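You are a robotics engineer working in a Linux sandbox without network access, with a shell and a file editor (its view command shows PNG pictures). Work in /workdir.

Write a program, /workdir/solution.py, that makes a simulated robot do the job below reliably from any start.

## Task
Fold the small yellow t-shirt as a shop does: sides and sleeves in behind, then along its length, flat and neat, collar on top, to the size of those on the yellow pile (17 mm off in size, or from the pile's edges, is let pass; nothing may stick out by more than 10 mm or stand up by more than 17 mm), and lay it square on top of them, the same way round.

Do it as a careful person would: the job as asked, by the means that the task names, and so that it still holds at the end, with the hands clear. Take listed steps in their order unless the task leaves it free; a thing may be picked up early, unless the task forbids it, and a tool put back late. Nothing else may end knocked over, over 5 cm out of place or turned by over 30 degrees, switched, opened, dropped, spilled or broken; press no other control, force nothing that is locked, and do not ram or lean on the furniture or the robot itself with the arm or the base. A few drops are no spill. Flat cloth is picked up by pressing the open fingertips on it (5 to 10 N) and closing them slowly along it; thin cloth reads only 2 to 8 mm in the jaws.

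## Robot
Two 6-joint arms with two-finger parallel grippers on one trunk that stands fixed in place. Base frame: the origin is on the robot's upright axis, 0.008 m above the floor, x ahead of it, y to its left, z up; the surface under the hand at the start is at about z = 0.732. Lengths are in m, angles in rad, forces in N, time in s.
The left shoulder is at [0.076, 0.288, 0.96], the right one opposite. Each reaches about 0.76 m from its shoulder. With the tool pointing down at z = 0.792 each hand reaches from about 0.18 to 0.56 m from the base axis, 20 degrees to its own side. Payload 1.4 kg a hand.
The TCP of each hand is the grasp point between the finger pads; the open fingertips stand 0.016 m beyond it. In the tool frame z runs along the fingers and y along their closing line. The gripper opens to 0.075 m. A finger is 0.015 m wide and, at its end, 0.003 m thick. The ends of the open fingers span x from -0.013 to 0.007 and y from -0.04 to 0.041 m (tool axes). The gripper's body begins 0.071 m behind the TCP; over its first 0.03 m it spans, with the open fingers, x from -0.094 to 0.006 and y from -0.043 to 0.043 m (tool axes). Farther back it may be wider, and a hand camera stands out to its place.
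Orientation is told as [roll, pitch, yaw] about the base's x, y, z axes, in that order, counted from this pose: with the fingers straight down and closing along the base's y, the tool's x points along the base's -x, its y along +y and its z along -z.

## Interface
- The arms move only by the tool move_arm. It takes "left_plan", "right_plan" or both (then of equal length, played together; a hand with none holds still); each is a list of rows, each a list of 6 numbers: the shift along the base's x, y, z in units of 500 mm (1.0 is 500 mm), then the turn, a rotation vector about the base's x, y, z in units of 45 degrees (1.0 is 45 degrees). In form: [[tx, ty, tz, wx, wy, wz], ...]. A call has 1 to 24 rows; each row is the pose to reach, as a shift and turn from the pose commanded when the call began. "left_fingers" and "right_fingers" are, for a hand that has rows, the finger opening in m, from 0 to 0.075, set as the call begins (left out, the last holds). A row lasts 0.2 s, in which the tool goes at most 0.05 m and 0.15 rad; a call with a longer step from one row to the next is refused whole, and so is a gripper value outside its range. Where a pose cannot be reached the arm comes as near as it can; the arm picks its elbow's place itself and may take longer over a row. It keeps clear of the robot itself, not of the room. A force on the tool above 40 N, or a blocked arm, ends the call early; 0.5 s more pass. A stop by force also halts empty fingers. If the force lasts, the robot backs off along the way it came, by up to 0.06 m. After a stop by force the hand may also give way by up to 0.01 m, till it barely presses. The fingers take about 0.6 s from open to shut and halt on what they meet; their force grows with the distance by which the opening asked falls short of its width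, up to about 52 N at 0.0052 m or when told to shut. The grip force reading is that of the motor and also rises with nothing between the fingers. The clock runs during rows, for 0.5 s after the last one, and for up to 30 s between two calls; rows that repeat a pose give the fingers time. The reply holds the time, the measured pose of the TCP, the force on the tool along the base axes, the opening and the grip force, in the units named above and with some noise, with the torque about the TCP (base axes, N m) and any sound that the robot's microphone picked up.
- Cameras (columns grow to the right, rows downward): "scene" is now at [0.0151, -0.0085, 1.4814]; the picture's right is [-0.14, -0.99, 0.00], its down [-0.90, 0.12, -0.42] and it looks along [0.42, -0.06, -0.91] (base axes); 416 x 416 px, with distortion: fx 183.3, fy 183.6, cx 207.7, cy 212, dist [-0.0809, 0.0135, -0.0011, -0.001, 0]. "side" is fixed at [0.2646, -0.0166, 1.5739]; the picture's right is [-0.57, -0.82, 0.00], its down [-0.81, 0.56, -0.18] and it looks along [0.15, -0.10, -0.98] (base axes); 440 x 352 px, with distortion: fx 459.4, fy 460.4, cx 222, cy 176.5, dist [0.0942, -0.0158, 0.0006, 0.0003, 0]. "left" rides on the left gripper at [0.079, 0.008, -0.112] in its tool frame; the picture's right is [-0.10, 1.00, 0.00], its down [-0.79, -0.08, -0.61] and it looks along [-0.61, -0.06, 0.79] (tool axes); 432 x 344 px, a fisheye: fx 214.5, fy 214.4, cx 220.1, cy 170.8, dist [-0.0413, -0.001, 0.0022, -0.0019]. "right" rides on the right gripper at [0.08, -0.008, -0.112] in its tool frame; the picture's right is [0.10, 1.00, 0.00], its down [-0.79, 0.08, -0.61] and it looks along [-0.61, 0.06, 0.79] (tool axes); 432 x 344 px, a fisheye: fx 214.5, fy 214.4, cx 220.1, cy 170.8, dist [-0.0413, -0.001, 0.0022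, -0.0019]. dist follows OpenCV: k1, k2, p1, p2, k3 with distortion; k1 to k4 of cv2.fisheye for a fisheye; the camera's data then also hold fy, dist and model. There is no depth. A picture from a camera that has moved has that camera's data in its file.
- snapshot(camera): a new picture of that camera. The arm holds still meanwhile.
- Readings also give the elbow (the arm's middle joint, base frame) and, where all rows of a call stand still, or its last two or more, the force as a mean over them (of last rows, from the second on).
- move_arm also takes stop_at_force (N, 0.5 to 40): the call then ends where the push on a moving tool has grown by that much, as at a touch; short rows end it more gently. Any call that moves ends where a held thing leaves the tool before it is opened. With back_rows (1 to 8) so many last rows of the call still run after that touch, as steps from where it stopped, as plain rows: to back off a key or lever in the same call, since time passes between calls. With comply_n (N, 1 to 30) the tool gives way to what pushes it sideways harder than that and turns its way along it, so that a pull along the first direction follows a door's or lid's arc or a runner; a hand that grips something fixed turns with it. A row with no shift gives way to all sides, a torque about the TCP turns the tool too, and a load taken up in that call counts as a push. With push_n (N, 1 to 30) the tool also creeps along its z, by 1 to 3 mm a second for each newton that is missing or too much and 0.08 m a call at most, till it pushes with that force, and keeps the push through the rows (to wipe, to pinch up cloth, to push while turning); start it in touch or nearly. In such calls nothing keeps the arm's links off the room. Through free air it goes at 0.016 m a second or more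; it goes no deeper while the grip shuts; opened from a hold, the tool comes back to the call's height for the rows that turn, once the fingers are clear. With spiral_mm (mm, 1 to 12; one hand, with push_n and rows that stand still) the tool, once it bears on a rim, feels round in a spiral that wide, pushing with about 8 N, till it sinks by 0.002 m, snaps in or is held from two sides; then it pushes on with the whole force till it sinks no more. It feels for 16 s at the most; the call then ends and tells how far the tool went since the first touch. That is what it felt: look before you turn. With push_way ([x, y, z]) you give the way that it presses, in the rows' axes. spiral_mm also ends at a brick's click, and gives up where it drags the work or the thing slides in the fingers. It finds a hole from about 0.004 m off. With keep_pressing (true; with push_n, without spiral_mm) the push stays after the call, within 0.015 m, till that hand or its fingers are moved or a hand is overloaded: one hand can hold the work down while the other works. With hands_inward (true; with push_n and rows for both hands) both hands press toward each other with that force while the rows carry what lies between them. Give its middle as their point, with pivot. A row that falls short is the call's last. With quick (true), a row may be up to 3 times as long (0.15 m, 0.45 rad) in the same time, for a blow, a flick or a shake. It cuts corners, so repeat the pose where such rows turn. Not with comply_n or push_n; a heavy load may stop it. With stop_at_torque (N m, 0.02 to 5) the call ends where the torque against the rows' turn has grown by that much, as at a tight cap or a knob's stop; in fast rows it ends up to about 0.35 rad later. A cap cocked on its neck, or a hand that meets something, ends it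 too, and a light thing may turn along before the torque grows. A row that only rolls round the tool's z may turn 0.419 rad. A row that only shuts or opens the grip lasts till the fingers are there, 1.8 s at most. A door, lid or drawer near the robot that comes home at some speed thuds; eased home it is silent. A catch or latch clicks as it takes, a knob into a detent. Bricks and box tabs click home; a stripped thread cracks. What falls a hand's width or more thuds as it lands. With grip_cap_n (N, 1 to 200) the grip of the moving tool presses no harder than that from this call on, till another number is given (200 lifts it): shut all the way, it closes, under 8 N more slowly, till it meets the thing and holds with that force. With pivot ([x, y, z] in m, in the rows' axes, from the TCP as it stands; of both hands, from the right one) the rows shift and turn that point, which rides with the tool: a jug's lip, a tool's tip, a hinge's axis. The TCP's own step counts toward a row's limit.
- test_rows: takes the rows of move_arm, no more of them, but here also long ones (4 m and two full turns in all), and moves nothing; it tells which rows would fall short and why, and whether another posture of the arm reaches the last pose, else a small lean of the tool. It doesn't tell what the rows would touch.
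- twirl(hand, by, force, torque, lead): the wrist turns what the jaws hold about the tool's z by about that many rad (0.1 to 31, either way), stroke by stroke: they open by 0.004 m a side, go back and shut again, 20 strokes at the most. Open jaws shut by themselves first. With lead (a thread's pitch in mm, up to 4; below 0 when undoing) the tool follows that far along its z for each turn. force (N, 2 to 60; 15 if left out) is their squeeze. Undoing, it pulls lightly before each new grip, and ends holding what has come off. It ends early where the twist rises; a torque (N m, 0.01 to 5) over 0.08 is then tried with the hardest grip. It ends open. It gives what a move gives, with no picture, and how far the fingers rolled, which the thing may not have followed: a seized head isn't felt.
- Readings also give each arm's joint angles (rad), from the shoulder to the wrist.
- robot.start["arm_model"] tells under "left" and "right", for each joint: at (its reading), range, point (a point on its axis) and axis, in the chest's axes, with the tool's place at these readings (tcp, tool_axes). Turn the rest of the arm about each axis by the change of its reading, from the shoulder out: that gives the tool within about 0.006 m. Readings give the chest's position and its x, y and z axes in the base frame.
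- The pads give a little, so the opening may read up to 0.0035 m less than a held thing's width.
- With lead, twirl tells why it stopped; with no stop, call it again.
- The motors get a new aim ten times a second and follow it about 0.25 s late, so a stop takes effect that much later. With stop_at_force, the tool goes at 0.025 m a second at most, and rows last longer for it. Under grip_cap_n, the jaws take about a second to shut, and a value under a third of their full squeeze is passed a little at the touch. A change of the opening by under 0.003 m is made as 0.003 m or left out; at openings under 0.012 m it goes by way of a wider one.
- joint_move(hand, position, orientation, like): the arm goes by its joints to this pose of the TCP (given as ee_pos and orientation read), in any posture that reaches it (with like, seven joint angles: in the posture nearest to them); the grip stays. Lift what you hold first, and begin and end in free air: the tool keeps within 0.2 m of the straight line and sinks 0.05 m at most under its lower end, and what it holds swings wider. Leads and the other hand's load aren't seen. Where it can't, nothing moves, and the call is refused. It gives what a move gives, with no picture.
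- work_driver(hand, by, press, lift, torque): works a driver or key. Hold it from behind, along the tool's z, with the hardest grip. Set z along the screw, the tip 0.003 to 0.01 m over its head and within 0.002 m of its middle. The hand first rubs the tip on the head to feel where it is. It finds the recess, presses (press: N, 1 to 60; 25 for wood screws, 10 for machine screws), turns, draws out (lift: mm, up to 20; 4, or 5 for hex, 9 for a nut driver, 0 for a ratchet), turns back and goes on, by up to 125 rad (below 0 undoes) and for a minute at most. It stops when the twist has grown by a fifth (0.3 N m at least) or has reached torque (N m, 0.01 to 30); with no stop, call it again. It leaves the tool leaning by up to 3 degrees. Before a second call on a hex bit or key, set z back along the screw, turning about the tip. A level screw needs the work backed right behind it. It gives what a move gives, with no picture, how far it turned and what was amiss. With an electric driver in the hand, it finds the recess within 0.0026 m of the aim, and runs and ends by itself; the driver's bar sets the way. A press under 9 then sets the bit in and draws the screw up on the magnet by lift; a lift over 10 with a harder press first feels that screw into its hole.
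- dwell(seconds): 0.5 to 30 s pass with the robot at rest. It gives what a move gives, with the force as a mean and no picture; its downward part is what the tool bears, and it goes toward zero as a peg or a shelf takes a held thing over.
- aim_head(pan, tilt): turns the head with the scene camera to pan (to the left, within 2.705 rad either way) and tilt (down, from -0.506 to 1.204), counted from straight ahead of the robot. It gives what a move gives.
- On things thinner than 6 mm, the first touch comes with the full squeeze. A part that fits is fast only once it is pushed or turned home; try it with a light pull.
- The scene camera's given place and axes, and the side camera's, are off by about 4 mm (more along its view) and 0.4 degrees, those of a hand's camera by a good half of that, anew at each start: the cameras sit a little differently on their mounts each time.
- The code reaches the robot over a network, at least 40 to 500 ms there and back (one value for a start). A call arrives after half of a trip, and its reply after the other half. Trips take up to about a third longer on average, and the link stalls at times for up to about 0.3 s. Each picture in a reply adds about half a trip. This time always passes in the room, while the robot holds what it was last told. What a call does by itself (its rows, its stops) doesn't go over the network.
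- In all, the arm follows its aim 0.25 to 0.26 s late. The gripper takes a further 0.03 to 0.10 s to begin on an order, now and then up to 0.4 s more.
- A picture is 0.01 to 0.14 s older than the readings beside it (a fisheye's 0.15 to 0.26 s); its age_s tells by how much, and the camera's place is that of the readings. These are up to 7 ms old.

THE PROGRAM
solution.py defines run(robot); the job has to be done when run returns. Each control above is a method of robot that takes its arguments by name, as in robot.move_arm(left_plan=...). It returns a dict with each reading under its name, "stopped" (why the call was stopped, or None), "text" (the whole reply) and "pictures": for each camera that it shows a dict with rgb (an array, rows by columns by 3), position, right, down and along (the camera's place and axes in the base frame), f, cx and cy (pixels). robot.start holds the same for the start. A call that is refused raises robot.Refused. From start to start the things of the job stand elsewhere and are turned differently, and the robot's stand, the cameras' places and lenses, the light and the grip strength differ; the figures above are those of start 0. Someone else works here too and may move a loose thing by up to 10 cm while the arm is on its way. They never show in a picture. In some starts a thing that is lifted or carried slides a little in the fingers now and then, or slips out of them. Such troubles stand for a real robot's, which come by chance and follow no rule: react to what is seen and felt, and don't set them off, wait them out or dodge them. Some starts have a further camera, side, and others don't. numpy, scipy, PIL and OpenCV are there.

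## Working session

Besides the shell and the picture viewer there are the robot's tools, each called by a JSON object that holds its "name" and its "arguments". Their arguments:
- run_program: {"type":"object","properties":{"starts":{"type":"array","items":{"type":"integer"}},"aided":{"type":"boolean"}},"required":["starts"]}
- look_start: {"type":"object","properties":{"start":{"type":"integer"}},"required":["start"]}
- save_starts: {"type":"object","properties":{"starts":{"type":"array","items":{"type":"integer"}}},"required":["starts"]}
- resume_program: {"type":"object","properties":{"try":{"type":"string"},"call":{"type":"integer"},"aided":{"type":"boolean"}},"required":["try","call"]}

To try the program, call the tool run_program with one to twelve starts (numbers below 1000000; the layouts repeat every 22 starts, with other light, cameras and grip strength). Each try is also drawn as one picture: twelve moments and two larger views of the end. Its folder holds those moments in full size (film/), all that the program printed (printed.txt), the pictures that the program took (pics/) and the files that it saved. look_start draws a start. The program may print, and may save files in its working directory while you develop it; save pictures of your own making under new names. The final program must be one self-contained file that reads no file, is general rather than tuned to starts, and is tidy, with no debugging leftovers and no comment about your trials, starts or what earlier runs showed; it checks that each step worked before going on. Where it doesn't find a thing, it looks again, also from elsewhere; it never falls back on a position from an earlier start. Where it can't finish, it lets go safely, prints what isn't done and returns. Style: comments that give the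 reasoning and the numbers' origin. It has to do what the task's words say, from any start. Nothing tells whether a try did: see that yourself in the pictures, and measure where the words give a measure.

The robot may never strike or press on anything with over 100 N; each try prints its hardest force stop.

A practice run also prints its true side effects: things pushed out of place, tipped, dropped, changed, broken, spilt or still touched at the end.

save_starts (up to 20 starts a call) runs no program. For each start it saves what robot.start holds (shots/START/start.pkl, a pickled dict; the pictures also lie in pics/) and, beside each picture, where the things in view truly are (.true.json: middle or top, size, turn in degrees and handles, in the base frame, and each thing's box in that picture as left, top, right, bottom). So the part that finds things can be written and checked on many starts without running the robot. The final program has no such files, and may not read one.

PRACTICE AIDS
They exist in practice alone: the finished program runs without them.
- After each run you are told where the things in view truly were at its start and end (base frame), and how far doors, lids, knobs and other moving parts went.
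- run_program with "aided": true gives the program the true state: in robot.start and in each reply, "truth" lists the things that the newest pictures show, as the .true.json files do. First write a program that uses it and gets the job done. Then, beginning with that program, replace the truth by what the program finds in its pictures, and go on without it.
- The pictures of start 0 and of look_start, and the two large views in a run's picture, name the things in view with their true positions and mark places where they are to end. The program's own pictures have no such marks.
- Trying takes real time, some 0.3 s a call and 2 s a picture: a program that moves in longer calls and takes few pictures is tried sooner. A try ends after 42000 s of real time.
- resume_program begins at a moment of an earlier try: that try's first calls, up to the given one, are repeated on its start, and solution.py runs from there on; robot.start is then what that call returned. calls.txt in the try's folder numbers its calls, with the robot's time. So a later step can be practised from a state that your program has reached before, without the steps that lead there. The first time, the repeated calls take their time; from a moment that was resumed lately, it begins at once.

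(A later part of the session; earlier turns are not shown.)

View /tmp/a.png

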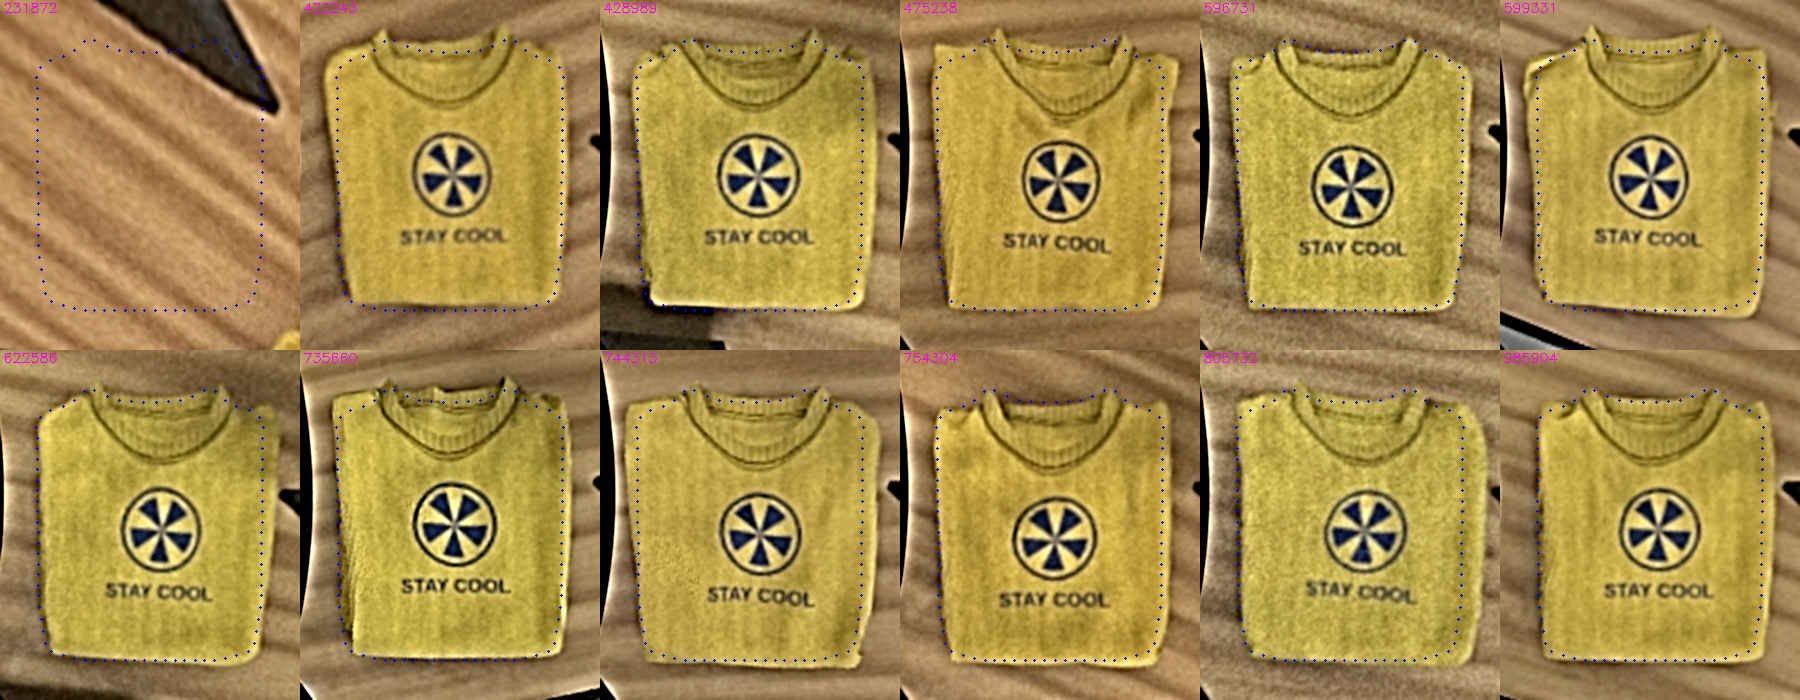

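View /tmp/b.png

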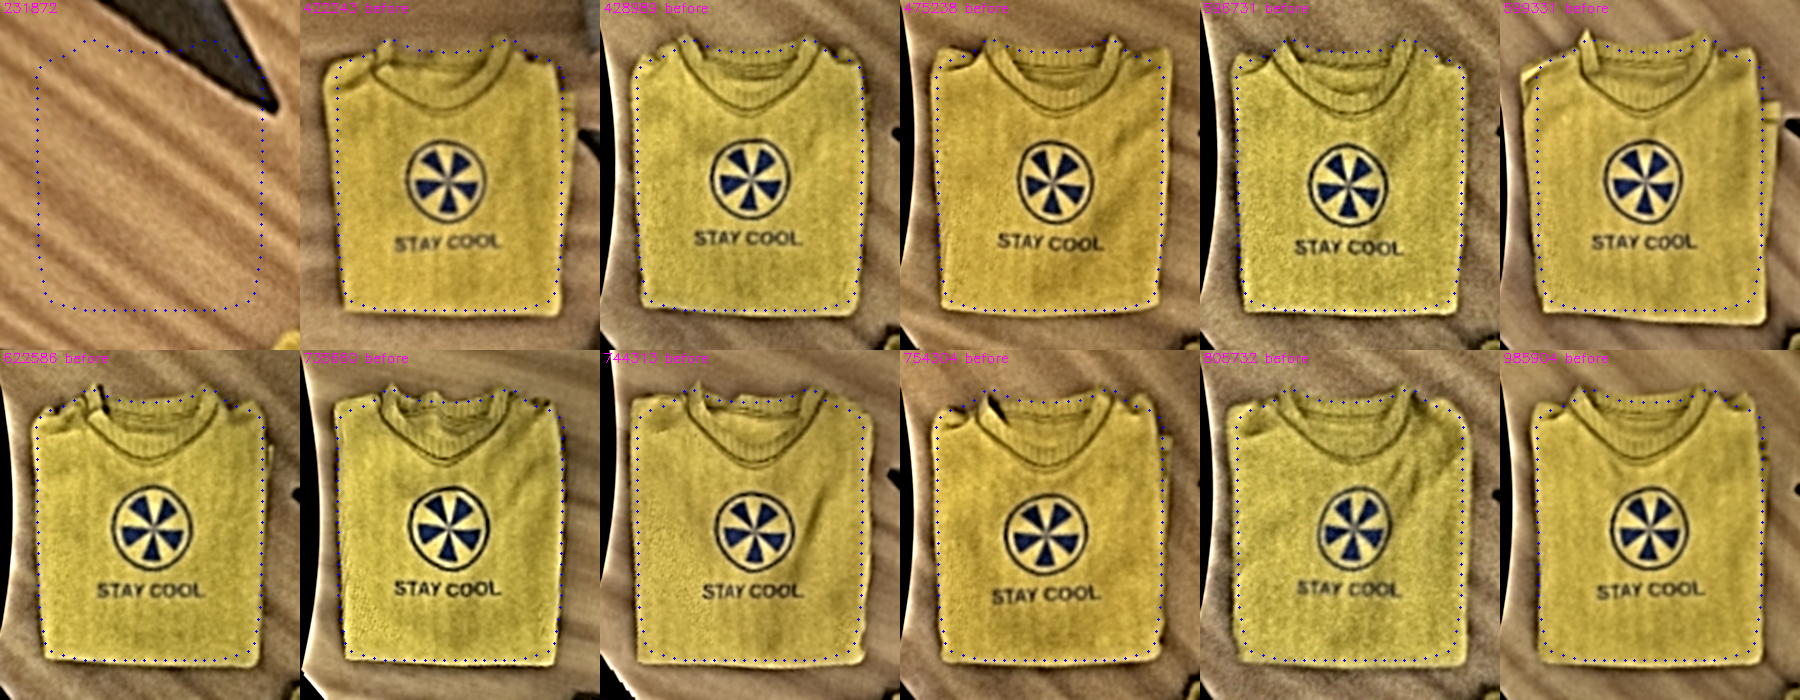

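```bash
cd /workdir && sed -n 30,60p dev/clean.py; ls runs/063_start231872/pics | grep png | tail -28 | tr '\n' ' '; python3 - <<'EOF'
import glob
from PIL import Image
fs=sorted(glob.glob('/workdir/runs/063_start231872/pics/*.png'))
fs=[f for f in fs if 'right' in f or 'left' in f][-12:]
im=Image.new('RGB',(432*4,344*3))
for k,f in enumerate(fs): im.paste(Image.open(f),(432*(k%4),344*(k//4)))
im.save('/tmp/c.png')
EOF
```

```text
        g=search(v,FOLDED,g,PILE_EDGE,0.25,np.pi/2,0.008)
        return fit_pile(v,g)
    P,sh=pile_of(vs[-3])
    try: K=measure_packet(vs[-1],P)
    except Trouble as e: return s+' '+str(e),[top(vs[-1],P,0.018,s)]*2
    L=P.local(K.frame.origin)*1e3
    g=search(vs[-2],PACKET,Frame(*vs[-2].tip[:2],rig.cal.table,P.yaw+0.5),0.012,0.25,0.8,0.008)
    K0=measure_packet(vs[-2],g)
    cs=np.array([[1,1],[1,-1],[-1,-1],[-1,1]])/2
    off=(P.local(K.frame.at(*(cs*K.size).T))[:,:2]-cs*np.ptp(FOLDED,axis=0))*1e3
    txt='%s pile %s %.1f | du %3.0f dv %3.0f yaw %4.1f | size %3.0f x %3.0f/%3.0f (before %3.0f x %3.0f/%3.0f slant %.2f emb %s) emb %s off %.0f'%(s,(P.origin*1e3).round().astype(int),np.degrees(P.yaw)-90,L[0],L[1],np.degrees(wrap(K.frame.yaw-P.yaw)),K.length*1e3,*K.widths*1e3,K0.length*1e3,*K0.widths*1e3,wrap(K0.frame.yaw-P.yaw),(K0.emblem*1e3).round().astype(int),(K.emblem*1e3).round().astype(int),abs(off).max())
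    return txt,[top(vs[-2],K0.frame,0.018,s+' before'),top(vs[-1],P,0.018,s)]
ds=sorted(glob.glob(f'/workdir/runs/{ARGS[0]}_start*'),key=lambda s:int(s.split('start')[1]))
R=[one(d) for d in ds]
for t,_ in R: print(t)
for k,n in ((0,'b'),(1,'a')):
    ims=[r[1][k] for r in R]; ims+=[ims[0]*0]*(-len(ims)%6)
    Image.fromarray(np.vstack([np.hstack(ims[k:k+6]) for k in range(0,len(ims),6)])).save(f'/tmp/{n}.png')
123_scene.png 130_scene.png 132_scene.png 140_scene.png 144_scene.png 153_scene.png 157_scene.png 164_scene.png 166_scene.png 168_right.png 174_right.png 177_scene.png 179_scene.png 185_right.png 186_scene.png 188_right.png 189_scene.png 191_right.png 192_scene.png 194_right.png 195_scene.png 197_right.png 198_scene.png 200_right.png 201_scene.png 203_right.png 204_scene.png 230_right.png 
```

View /tmp/c.png

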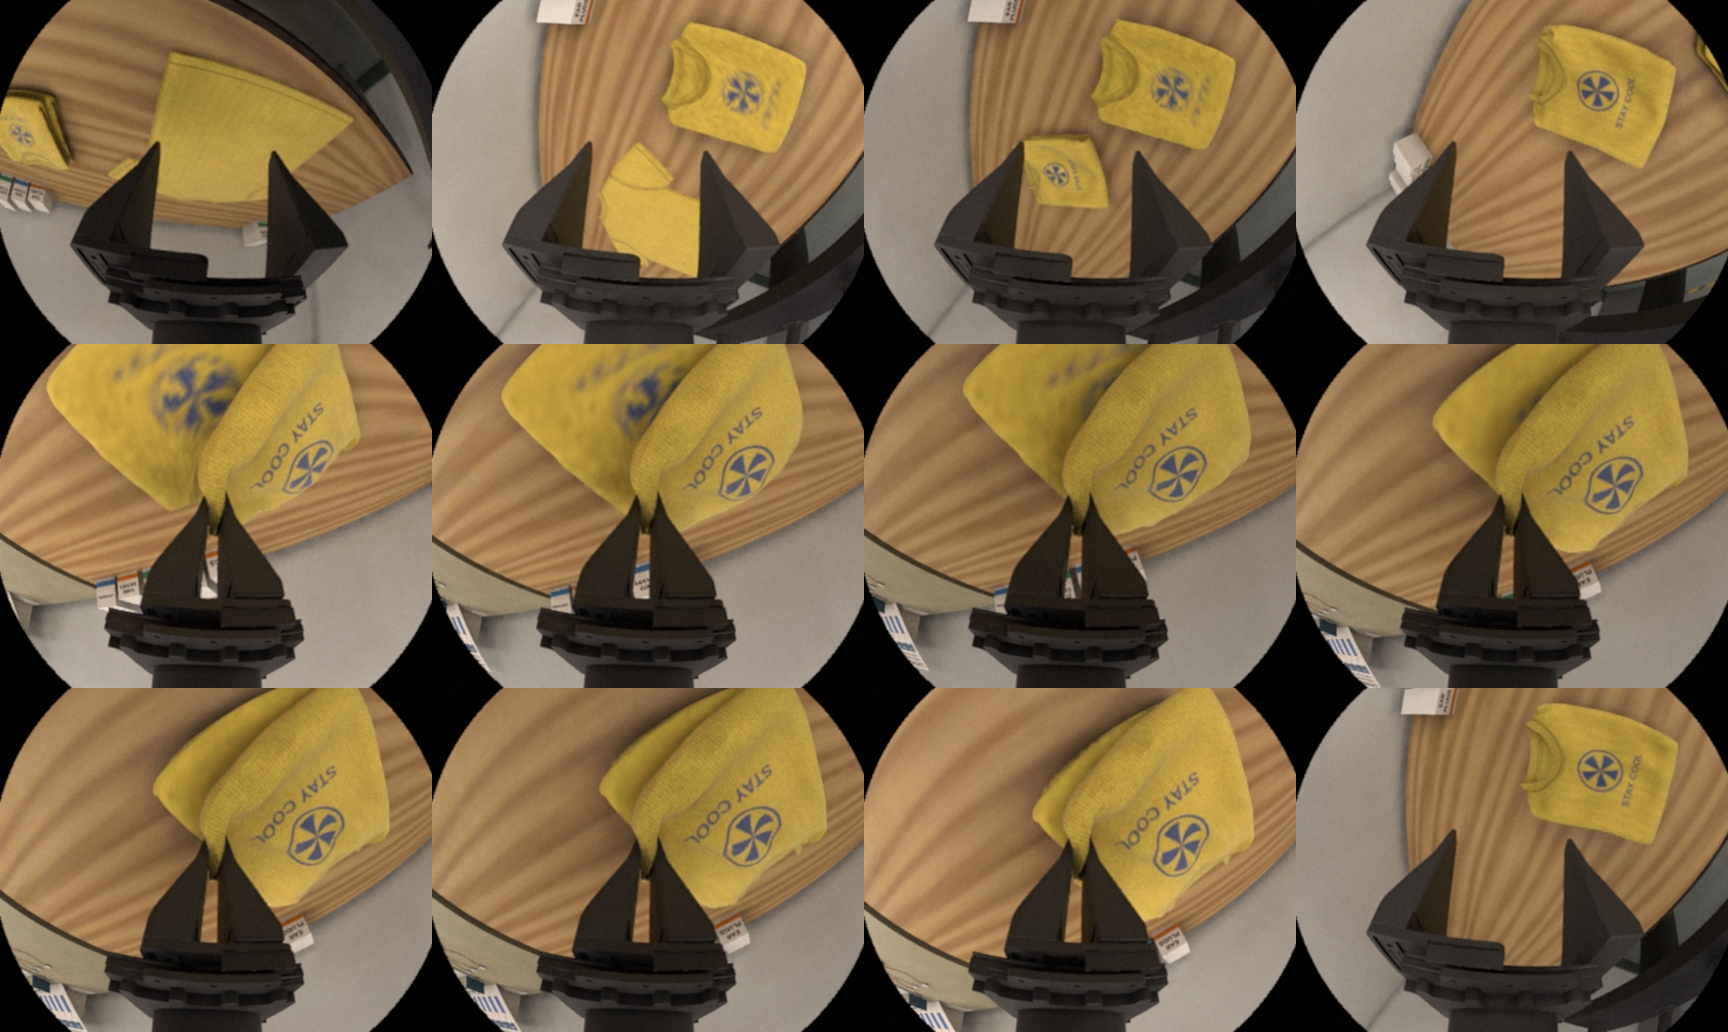

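{"name": "run_program", "arguments": {"starts": [316601,447106,664357,214461,393696,430748,231013,605213,319611,18654,337151,182411]}}

```text
start 316601: the program ran to its end; ended at 314 s after 195 calls; force stops 0; side effects: none; picture: runs/064_start316601/film.png
truly, at the start (base frame, m): small yellow t-shirt middle [0.482, 0.057, 0.738], its own corners (two of the hem, then the upper outer ends) [[0.211, -0.032, 0.737], [0.311, 0.286, 0.737], [0.667, 0.264, 0.738], [0.516, -0.218, 0.738]], the middle of its top edge [0.675, -0.004, 0.737], 100% lying open; folded yellow t-shirt middle [0.343, -0.442, 0.766], turned -98.0 degrees; folded yellow t-shirt middle [0.353, -0.441, 0.745], turned -101.0 degrees
truly, at the end (base frame, m): small yellow t-shirt middle [0.329, -0.444, 0.79], its own corners (two of the hem, then the upper outer ends) [[0.399, -0.424, 0.782], [0.385, -0.501, 0.783], [0.323, -0.442, 0.784], [0.362, -0.468, 0.789]], the middle of its top edge [0.448, -0.457, 0.778], 28% lying open; folded yellow t-shirt middle [0.343, -0.442, 0.766], turned -98.0 degrees; folded yellow t-shirt middle [0.353, -0.441, 0.745], turned -101.0 degrees
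The shirt measures 184 x 222 mm, those of the pile 181 x 218 mm; its edges are within 6 mm of theirs.
Done.

start 447106: the program ran to its end; ended at 312 s after 203 calls; force stops 0; side effects: none; picture: runs/064_start447106/film.png
truly, at the start (base frame, m): small yellow t-shirt middle [0.489, -0.038, 0.735], its own corners (two of the hem, then the upper outer ends) [[0.285, -0.237, 0.735], [0.235, 0.092, 0.735], [0.564, 0.229, 0.736], [0.641, -0.27, 0.736]], the middle of its top edge [0.689, -0.007, 0.735], 100% lying open; folded yellow t-shirt middle [0.349, -0.512, 0.764], turned -117.0 degrees; folded yellow t-shirt middle [0.358, -0.51, 0.743], turned -119.0 degrees
truly, at the end (base frame, m): small yellow t-shirt middle [0.341, -0.511, 0.786], its own corners (two of the hem, then the upper outer ends) [[0.425, -0.529, 0.782], [0.396, -0.578, 0.78], [0.345, -0.506, 0.779], [0.377, -0.556, 0.788]], the middle of its top edge [0.445, -0.56, 0.776], 28% lying open; folded yellow t-shirt middle [0.349, -0.512, 0.764], turned -117.0 degrees; folded yellow t-shirt middle [0.358, -0.51, 0.743], turned -119.0 degrees
The shirt measures 185 x 220 mm, those of the pile 181 x 218 mm; its edges are within 9 mm of theirs.
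Done.

start 664357: the program ran to its end; ended at 366 s after 220 calls; force stops 0; side effects: none; picture: runs/064_start664357/film.png
truly, at the start (base frame, m): small yellow t-shirt middle [0.501, 0.154, 0.736], its own corners (two of the hem, then the upper outer ends) [[0.296, -0.044, 0.736], [0.248, 0.285, 0.736], [0.578, 0.42, 0.737], [0.651, -0.079, 0.737]], the middle of its top edge [0.702, 0.183, 0.736], 100% lying open; folded yellow t-shirt middle [0.5, -0.231, 0.765], turned -101.0 degrees; folded yellow t-shirt middle [0.508, -0.226, 0.744], turned -104.0 degrees
truly, at the end (base frame, m): small yellow t-shirt middle [0.487, -0.223, 0.788], its own corners (two of the hem, then the upper outer ends) [[0.573, -0.216, 0.783], [0.548, -0.266, 0.781], [0.496, -0.205, 0.782], [0.526, -0.278, 0.792]], the middle of its top edge [0.605, -0.241, 0.777], 27% lying open
The shirt measures 177 x 223 mm, those of the pile 181 x 218 mm; its edges are within 9 mm of theirs.
Done.

start 214461: the program ran to its end; ended at 331 s after 179 calls; force stops 0; side effects: none; picture: runs/064_start214461/film.png
truly, at the start (base frame, m): small yellow t-shirt middle [0.449, -0.039, 0.74], its own corners (two of the hem, then the upper outer ends) [[0.208, -0.193, 0.739], [0.226, 0.139, 0.74], [0.576, 0.207, 0.74], [0.55, -0.297, 0.74]], the middle of its top edge [0.651, -0.05, 0.739], 100% lying open; folded yellow t-shirt middle [0.436, -0.504, 0.769], turned -74.0 degrees; folded yellow t-shirt middle [0.446, -0.493, 0.748], turned -77.0 degrees
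truly, at the end (base frame, m): small yellow t-shirt middle [0.43, -0.509, 0.791], its own corners (two of the hem, then the upper outer ends) [[0.511, -0.487, 0.787], [0.511, -0.527, 0.784], [0.449, -0.472, 0.788], [0.48, -0.521, 0.791]], the middle of its top edge [0.542, -0.484, 0.781], 29% lying open; folded yellow t-shirt middle [0.436, -0.504, 0.769], turned -74.0 degrees; folded yellow t-shirt middle [0.446, -0.493, 0.748], turned -77.0 degrees
The shirt measures 190 x 217 mm, those of the pile 181 x 218 mm; its edges are within 16 mm of theirs.
Done.

start 393696: the program ran to its end; ended at 360 s after 212 calls; force stops 0; side effects: none; picture: runs/064_start393696/film.png
truly, at the start (base frame, m): small yellow t-shirt middle [0.57, 0.146, 0.751], its own corners (two of the hem, then the upper outer ends) [[0.367, -0.055, 0.751], [0.315, 0.274, 0.751], [0.643, 0.413, 0.752], [0.722, -0.085, 0.752]], the middle of its top edge [0.77, 0.178, 0.751], 100% lying open
truly, at the end (base frame, m): small yellow t-shirt middle [0.562, -0.317, 0.802], its own corners (two of the hem, then the upper outer ends) [[0.614, -0.237, 0.795], [0.648, -0.348, 0.796], [0.567, -0.315, 0.795], [0.621, -0.342, 0.808]], the middle of its top edge [0.67, -0.276, 0.792], 29% lying open
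The shirt measures 185 x 222 mm, those of the pile 181 x 218 mm; its edges are within 9 mm of theirs.
Done.

start 430748: the program ran to its end; ended at 370 s after 207 calls; force stops 0; side effects: none; picture: runs/064_start430748/film.png
truly, at the start (base frame, m): small yellow t-shirt middle [0.538, 0.174, 0.741], its own corners (two of the hem, then the upper outer ends) [[0.399, -0.075, 0.74], [0.258, 0.227, 0.741], [0.535, 0.451, 0.742], [0.749, -0.006, 0.741]], the middle of its top edge [0.722, 0.26, 0.74], 100% lying open; folded yellow t-shirt middle [0.432, -0.294, 0.77], turned -81.0 degrees; folded yellow t-shirt middle [0.441, -0.29, 0.749], turned -83.0 degrees
truly, at the end (base frame, m): small yellow t-shirt middle [0.425, -0.297, 0.792], its own corners (two of the hem, then the upper outer ends) [[0.491, -0.254, 0.786], [0.503, -0.313, 0.789], [0.428, -0.291, 0.792], [0.488, -0.329, 0.799]], the middle of its top edge [0.54, -0.279, 0.782], 28% lying open
The shirt measures 183 x 223 mm, those of the pile 181 x 218 mm; its edges are within 6 mm of theirs.
Done.

start 231013: the program ran to its end; ended at 311 s after 199 calls; force stops 0; side effects: none; picture: runs/064_start231013/film.png
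truly, at the start (base frame, m): small yellow t-shirt middle [0.483, -0.062, 0.747], its own corners (two of the hem, then the upper outer ends) [[0.211, -0.15, 0.747], [0.313, 0.167, 0.747], [0.669, 0.144, 0.748], [0.515, -0.337, 0.748]], the middle of its top edge [0.676, -0.124, 0.747], 100% lying open; folded yellow t-shirt middle [0.396, -0.555, 0.776], turned -128.0 degrees; folded yellow t-shirt middle [0.405, -0.553, 0.755], turned -131.0 degrees
truly, at the end (base frame, m): small yellow t-shirt middle [0.39, -0.552, 0.798], its own corners (two of the hem, then the upper outer ends) [[0.472, -0.599, 0.794], [0.42, -0.636, 0.791], [0.43, -0.542, 0.795], [0.4, -0.606, 0.801]], the middle of its top edge [0.473, -0.62, 0.789], 28% lying open; folded yellow t-shirt middle [0.395, -0.555, 0.776], turned -129.0 degrees; folded yellow t-shirt middle [0.405, -0.553, 0.755], turned -131.0 degrees
The shirt measures 189 x 213 mm, those of the pile 181 x 218 mm; its edges are within 8 mm of theirs.
Done.

start 605213: the program ran to its end; ended at 324 s after 199 calls; force stops 0; side effects: none; picture: runs/064_start605213/film.png
truly, at the start (base frame, m): small yellow t-shirt middle [0.507, -0.111, 0.746], its own corners (two of the hem, then the upper outer ends) [[0.248, -0.232, 0.746], [0.31, 0.096, 0.746], [0.667, 0.115, 0.747], [0.572, -0.381, 0.747]], the middle of its top edge [0.706, -0.149, 0.746], 100% lying open; folded yellow t-shirt middle [0.356, -0.585, 0.775], turned -126.0 degrees; folded yellow t-shirt middle [0.365, -0.582, 0.754], turned -129.0 degrees
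truly, at the end (base frame, m): small yellow t-shirt middle [0.349, -0.581, 0.798], its own corners (two of the hem, then the upper outer ends) [[0.427, -0.626, 0.793], [0.37, -0.674, 0.79], [0.401, -0.569, 0.795], [0.383, -0.637, 0.797]], the middle of its top edge [0.438, -0.647, 0.79], 28% lying open; folded yellow t-shirt middle [0.356, -0.585, 0.775], turned -126.0 degrees; folded yellow t-shirt middle [0.365, -0.582, 0.754], turned -129.0 degrees
The shirt measures 183 x 217 mm, those of the pile 181 x 218 mm; its edges are within 2 mm of theirs.
Done.

start 319611: the program ran to its end; ended at 362 s after 201 calls; force stops 0; side effects: none; picture: runs/064_start319611/film.png
truly, at the start (base frame, m): small yellow t-shirt middle [0.464, 0.092, 0.733], its own corners (two of the hem, then the upper outer ends) [[0.219, -0.055, 0.732], [0.247, 0.277, 0.733], [0.6, 0.333, 0.734], [0.557, -0.17, 0.733]], the middle of its top edge [0.666, 0.074, 0.732], 100% lying open; folded yellow t-shirt middle [0.488, -0.368, 0.762], turned -89.0 degrees; folded yellow t-shirt middle [0.498, -0.367, 0.741], turned -91.0 degrees
truly, at the end (base frame, m): small yellow t-shirt middle [0.486, -0.369, 0.784], its own corners (two of the hem, then the upper outer ends) [[0.568, -0.338, 0.779], [0.557, -0.419, 0.777], [0.508, -0.35, 0.778], [0.531, -0.404, 0.786]], the middle of its top edge [0.6, -0.37, 0.773], 28% lying open
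The shirt measures 186 x 216 mm, those of the pile 181 x 218 mm; its edges are within 7 mm of theirs.
Done.

start 18654: the program ran to its end; ended at 329 s after 189 calls; force stops 0; side effects: none; picture: runs/064_start18654/film.png
truly, at the start (base frame, m): small yellow t-shirt middle [0.461, 0.221, 0.752], its own corners (two of the hem, then the upper outer ends) [[0.242, 0.037, 0.752], [0.217, 0.369, 0.752], [0.555, 0.482, 0.753], [0.594, -0.022, 0.753]], the middle of its top edge [0.662, 0.237, 0.752], 100% lying open; folded yellow t-shirt middle [0.497, -0.31, 0.781], turned -80.0 degrees; folded yellow t-shirt middle [0.506, -0.305, 0.76], turned -83.0 degrees
truly, at the end (base frame, m): small yellow t-shirt middle [0.487, -0.308, 0.803], its own corners (two of the hem, then the upper outer ends) [[0.563, -0.264, 0.797], [0.57, -0.325, 0.797], [0.504, -0.291, 0.796], [0.546, -0.333, 0.808]], the middle of its top edge [0.599, -0.296, 0.793], 28% lying open
The shirt measures 182 x 217 mm, those of the pile 181 x 218 mm; its edges are within 4 mm of theirs.
Done.

start 337151: the program ran to its end; ended at 360 s after 216 calls; force stops 0; side effects: none; picture: runs/064_start337151/film.png
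truly, at the start (base frame, m): small yellow t-shirt middle [0.501, 0.154, 0.739], its own corners (two of the hem, then the upper outer ends) [[0.296, -0.044, 0.738], [0.248, 0.285, 0.739], [0.578, 0.42, 0.739], [0.651, -0.079, 0.739]], the middle of its top edge [0.702, 0.183, 0.738], 100% lying open; folded yellow t-shirt middle [0.5, -0.231, 0.768], turned -101.0 degrees; folded yellow t-shirt middle [0.508, -0.226, 0.746], turned -104.0 degrees
truly, at the end (base frame, m): small yellow t-shirt middle [0.477, -0.206, 0.79], its own corners (two of the hem, then the upper outer ends) [[0.568, -0.209, 0.788], [0.542, -0.238, 0.782], [0.487, -0.191, 0.785], [0.515, -0.26, 0.796]], the middle of its top edge [0.589, -0.225, 0.78], 27% lying open
The shirt measures 184 x 224 mm, those of the pile 181 x 218 mm; its edges are within 22 mm of theirs.
Not done: laying the shirt square on the pile (its size or its place is farther off than is let pass).

start 182411: the program ran to its end; ended at 290 s after 170 calls; force stops 0; side effects: none; picture: runs/064_start182411/film.png
truly, at the start (base frame, m): small yellow t-shirt middle [0.408, 0.053, 0.747], its own corners (two of the hem, then the upper outer ends) [[0.171, -0.105, 0.746], [0.183, 0.227, 0.747], [0.532, 0.301, 0.747], [0.513, -0.203, 0.748]], the middle of its top edge [0.611, 0.045, 0.746], 100% lying open; folded yellow t-shirt middle [0.388, -0.402, 0.776], turned -98.0 degrees; folded yellow t-shirt middle [0.398, -0.404, 0.755], turned -101.0 degrees
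truly, at the end (base frame, m): small yellow t-shirt middle [0.388, -0.4, 0.798], its own corners (two of the hem, then the upper outer ends) [[0.477, -0.381, 0.792], [0.46, -0.455, 0.791], [0.429, -0.367, 0.798], [0.433, -0.441, 0.8]], the middle of its top edge [0.496, -0.416, 0.788], 28% lying open; folded yellow t-shirt middle [0.388, -0.402, 0.776], turned -98.0 degrees; folded yellow t-shirt middle [0.398, -0.404, 0.755], turned -101.0 degrees
The shirt measures 186 x 215 mm, those of the pile 181 x 218 mm; its edges are within 8 mm of theirs.
Done.
```

```bash
cd /workdir && python3 dev/clean.py 064 | grep -v '^packet'; python3 dev/steer.py 064; cp /tmp/steer.pkl /tmp/steer_064.pkl; python3 dev/s10.py 337151 664357 214461 | grep -v '^\[ *[-0-9n]'
```

```text
18654 pile [ 496 -311  790] -79.9 | du  -2 dv   1 yaw -0.5 | size 217 x 168/195 (before 219 x 171/200 slant 0.44 emb [-3  0]) emb [-7 -5] off 4
182411 pile [ 391 -401  783] -98.0 | du   6 dv  -1 yaw  0.3 | size 215 x 174/197 (before 219 x 178/193 slant 0.45 emb [-7  3]) emb [-11  -1] off 8
214461 pile [ 436 -506  776] -74.0 | du   3 dv  -5 yaw -3.3 | size 217 x 181/200 (before 218 x 176/196 slant 0.48 emb [-4  1]) emb [-7 -1] off 16
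231013 pile [ 399 -554  785] -128.5 | du   0 dv  -2 yaw -1.1 | size 213 x 180/199 (before 216 x 180/199 slant 0.46 emb [-8  1]) emb [-10   1] off 8
316601 pile [ 343 -441  774] -98.1 | du  -3 dv  -5 yaw  0.2 | size 222 x 175/192 (before 224 x 172/184 slant 0.47 emb [ 2 -1]) emb [ 0 -5] off 6
319611 pile [ 491 -366  771] -88.5 | du   4 dv  -2 yaw -0.9 | size 216 x 177/194 (before 223 x 181/191 slant 0.42 emb [-4 -2]) emb [-4 -3] off 7
337151 pile [ 501 -226  777] -100.8 | du -16 dv  15 yaw  1.6 | size 224 x 175/194 (before 223 x 168/188 slant 0.44 emb [3 1]) emb [-8  1] off 22
393696 pile [ 574 -310  791] -69.5 | du  -0 dv  -5 yaw -0.7 | size 222 x 176/193 (before 226 x 190/199 slant 0.36 emb [-3  4]) emb [-6 -2] off 9
430748 pile [ 431 -293  780] -80.6 | du   2 dv  -4 yaw -0.6 | size 223 x 175/192 (before 222 x 173/187 slant 0.50 emb [-2  1]) emb [-4 -1] off 6
447106 pile [ 351 -512  772] -116.6 | du   1 dv  -5 yaw  1.2 | size 220 x 181/189 (before 221 x 178/190 slant 0.39 emb [-2  2]) emb [-5  0] off 9
605213 pile [ 358 -587  785] -126.3 | du  -1 dv  -0 yaw  0.2 | size 217 x 166/200 (before 229 x 178/204 slant 0.39 emb [-6 -1]) emb [-9 -5] off 2
664357 pile [ 501 -229  773] -100.9 | du  -3 dv   2 yaw  2.2 | size 223 x 169/185 (before 224 x 171/186 slant 0.40 emb [4 1]) emb [-4 -5] off 9
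064_start18654  97:-36/  1  73:-54/-15  44:-59/-24  13:-37/-15  -2:-19/ -8  -8:  4/  2 | emb  -6   1 -3.9 out  -1   2 -0.5 y0 -4.9
064_start182411  96:-40/ -0  71:-52/-15  43:-54/-21  12:-28/-11  -3:-14/ -6  -4: -4/ -3 | emb  -2  -5 -3.1 out   4  -5  0.3 y0 -3.4
064_start214461 103:-39/-15  74:  1/  4  47:-22/ -8  19:-11/ -6   8: -5/ -4  -5:  0/ -2 | emb  -5  -5 -5.0 out  -1  -6 -3.3 y0 -4.7
064_start231013 101:-44/ -7  73:-33/ -8  45:-49/-19  16:-24/ -9  -1:-18/ -7  -8: -3/  0 | emb  -3  -1 -1.8 out  -1  -2 -1.1 y0 -2.1
064_start316601 105:-40/-17  73: 12/ 12  47:-22/ -3  21:-24/ -7   9:-18/ -6  -3:-21/ -8  -8:  3/ -2 | emb  -8  -3 -4.0 out  -5  -2  0.2 y0 -5.6
064_start319611  96:-34/  2  73:-50/-15  45:-51/-22  14:-24/-13  -4: -6/ -5 | emb   1  -5 -1.4 out   2  -5 -0.9 y0 -2.5
064_start337151  88:-39/ 24  85:-97/-11  58:-105/-24  16:-74/-15  -4:-18/  9 -12: 26/ 30 | emb -11  29 -2.6 out  -2  22  1.6 y0 -0.6
064_start393696  96:-31/ 10  77:-69/-16  51:-71/-25  22:-57/-22   5:-26/-10  -4:-24/ -8  -9:  1/  1 | emb  -9  -6 -1.2 out  -4  -4 -0.7 y0 -0.6
064_start430748  96:-35/  1  72:-49/-14  45:-53/-22  13:-31/-15  -3:-12/ -7  -7:  0/ -4 | emb  -4  -6 -3.6 out  -1  -5 -0.6 y0 -9.8
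064_start447106 103:-38/ -1  78:-42/ -9  51:-50/-19  22:-33/-15   9: -7/ -7  -3:  2/ -3  -7:-10/ -5 | emb  -7  -5 -0.5 out  -3  -4  1.2 y0 -3.5
064_start605213  97:-34/  2  71:-51/-13  43:-59/-21  13:-41/-17  -3:-21/ -9  -9:  1/  1 | emb  -6  -1 -3.2 out  -1   0  0.2 y0 -1.7
064_start664357  90:-33/ 19  85:-92/-19  57:-95/-27  29:-94/-35   7:-50/-18  -2:-38/-14 -12:  7/  7 | emb -11   4 -0.7 out  -1   3  2.2 y0 -0.2
064_start337151 [284.8  75.9  25.3] [117.1 -13.6]
[[ 121.9  -39.    50.3   23.1   88.1   24.2   22.2 -130.8]
 [ 134.2  -97.    38.1   43.5   85.   -11.2   25.     nan]
 [ 102.9 -105.5   33.2   42.2   57.8  -23.7   29.  -125.8]
 [  45.2  -74.3   23.4   28.7   15.5  -15.2   28.4   30.9]
 [  17.5  -18.3   20.6   12.9   -4.     8.8   29.5   39.6]
 [  10.8   25.8   19.3    0.9  -12.4   30.1   30.9   67.2]]
064_start664357 [290.8  76.7  22.9] [119.4 -13.8]
[[ 120.2  -32.9   48.4   21.7   90.1   19.1   25.     nan]
 [ 125.8  -92.1   37.9   39.2   85.4  -19.2   25.     nan]
 [  93.1  -94.7   33.6   34.5   56.7  -27.3   28.5 -166. ]
 [  61.4  -94.1   25.    31.1   29.1  -34.6   28.4 -176.5]
 [  30.   -49.7   24.    17.7    7.4  -17.6   27.4 -179.8]
 [  19.6  -38.1   19.7   13.    -2.1  -13.7   27.3 -179. ]
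 [  11.9    7.2   20.     0.7  -12.5    6.6   29.   149.7]]
064_start214461 [288.9  80.8  27.5] [113.3  -4.2]
[[ 125.3  -39.2   50.8   23.7  102.6  -15.5   25.     nan]
 [  90.9    0.9   44.5    1.8   73.7    4.4   30.6 -135.5]
 [  65.9  -21.7   35.5    7.3   46.6   -8.3   25.6   15.3]
 [  36.9  -11.1   27.3    3.7   18.7   -5.7   24.7    5.2]
 [  25.8   -4.7   24.     1.2    8.3   -4.    24.3    6.4]
 [  13.     0.1   20.7   -0.6   -4.5   -2.5   24.2    5.6]]
```

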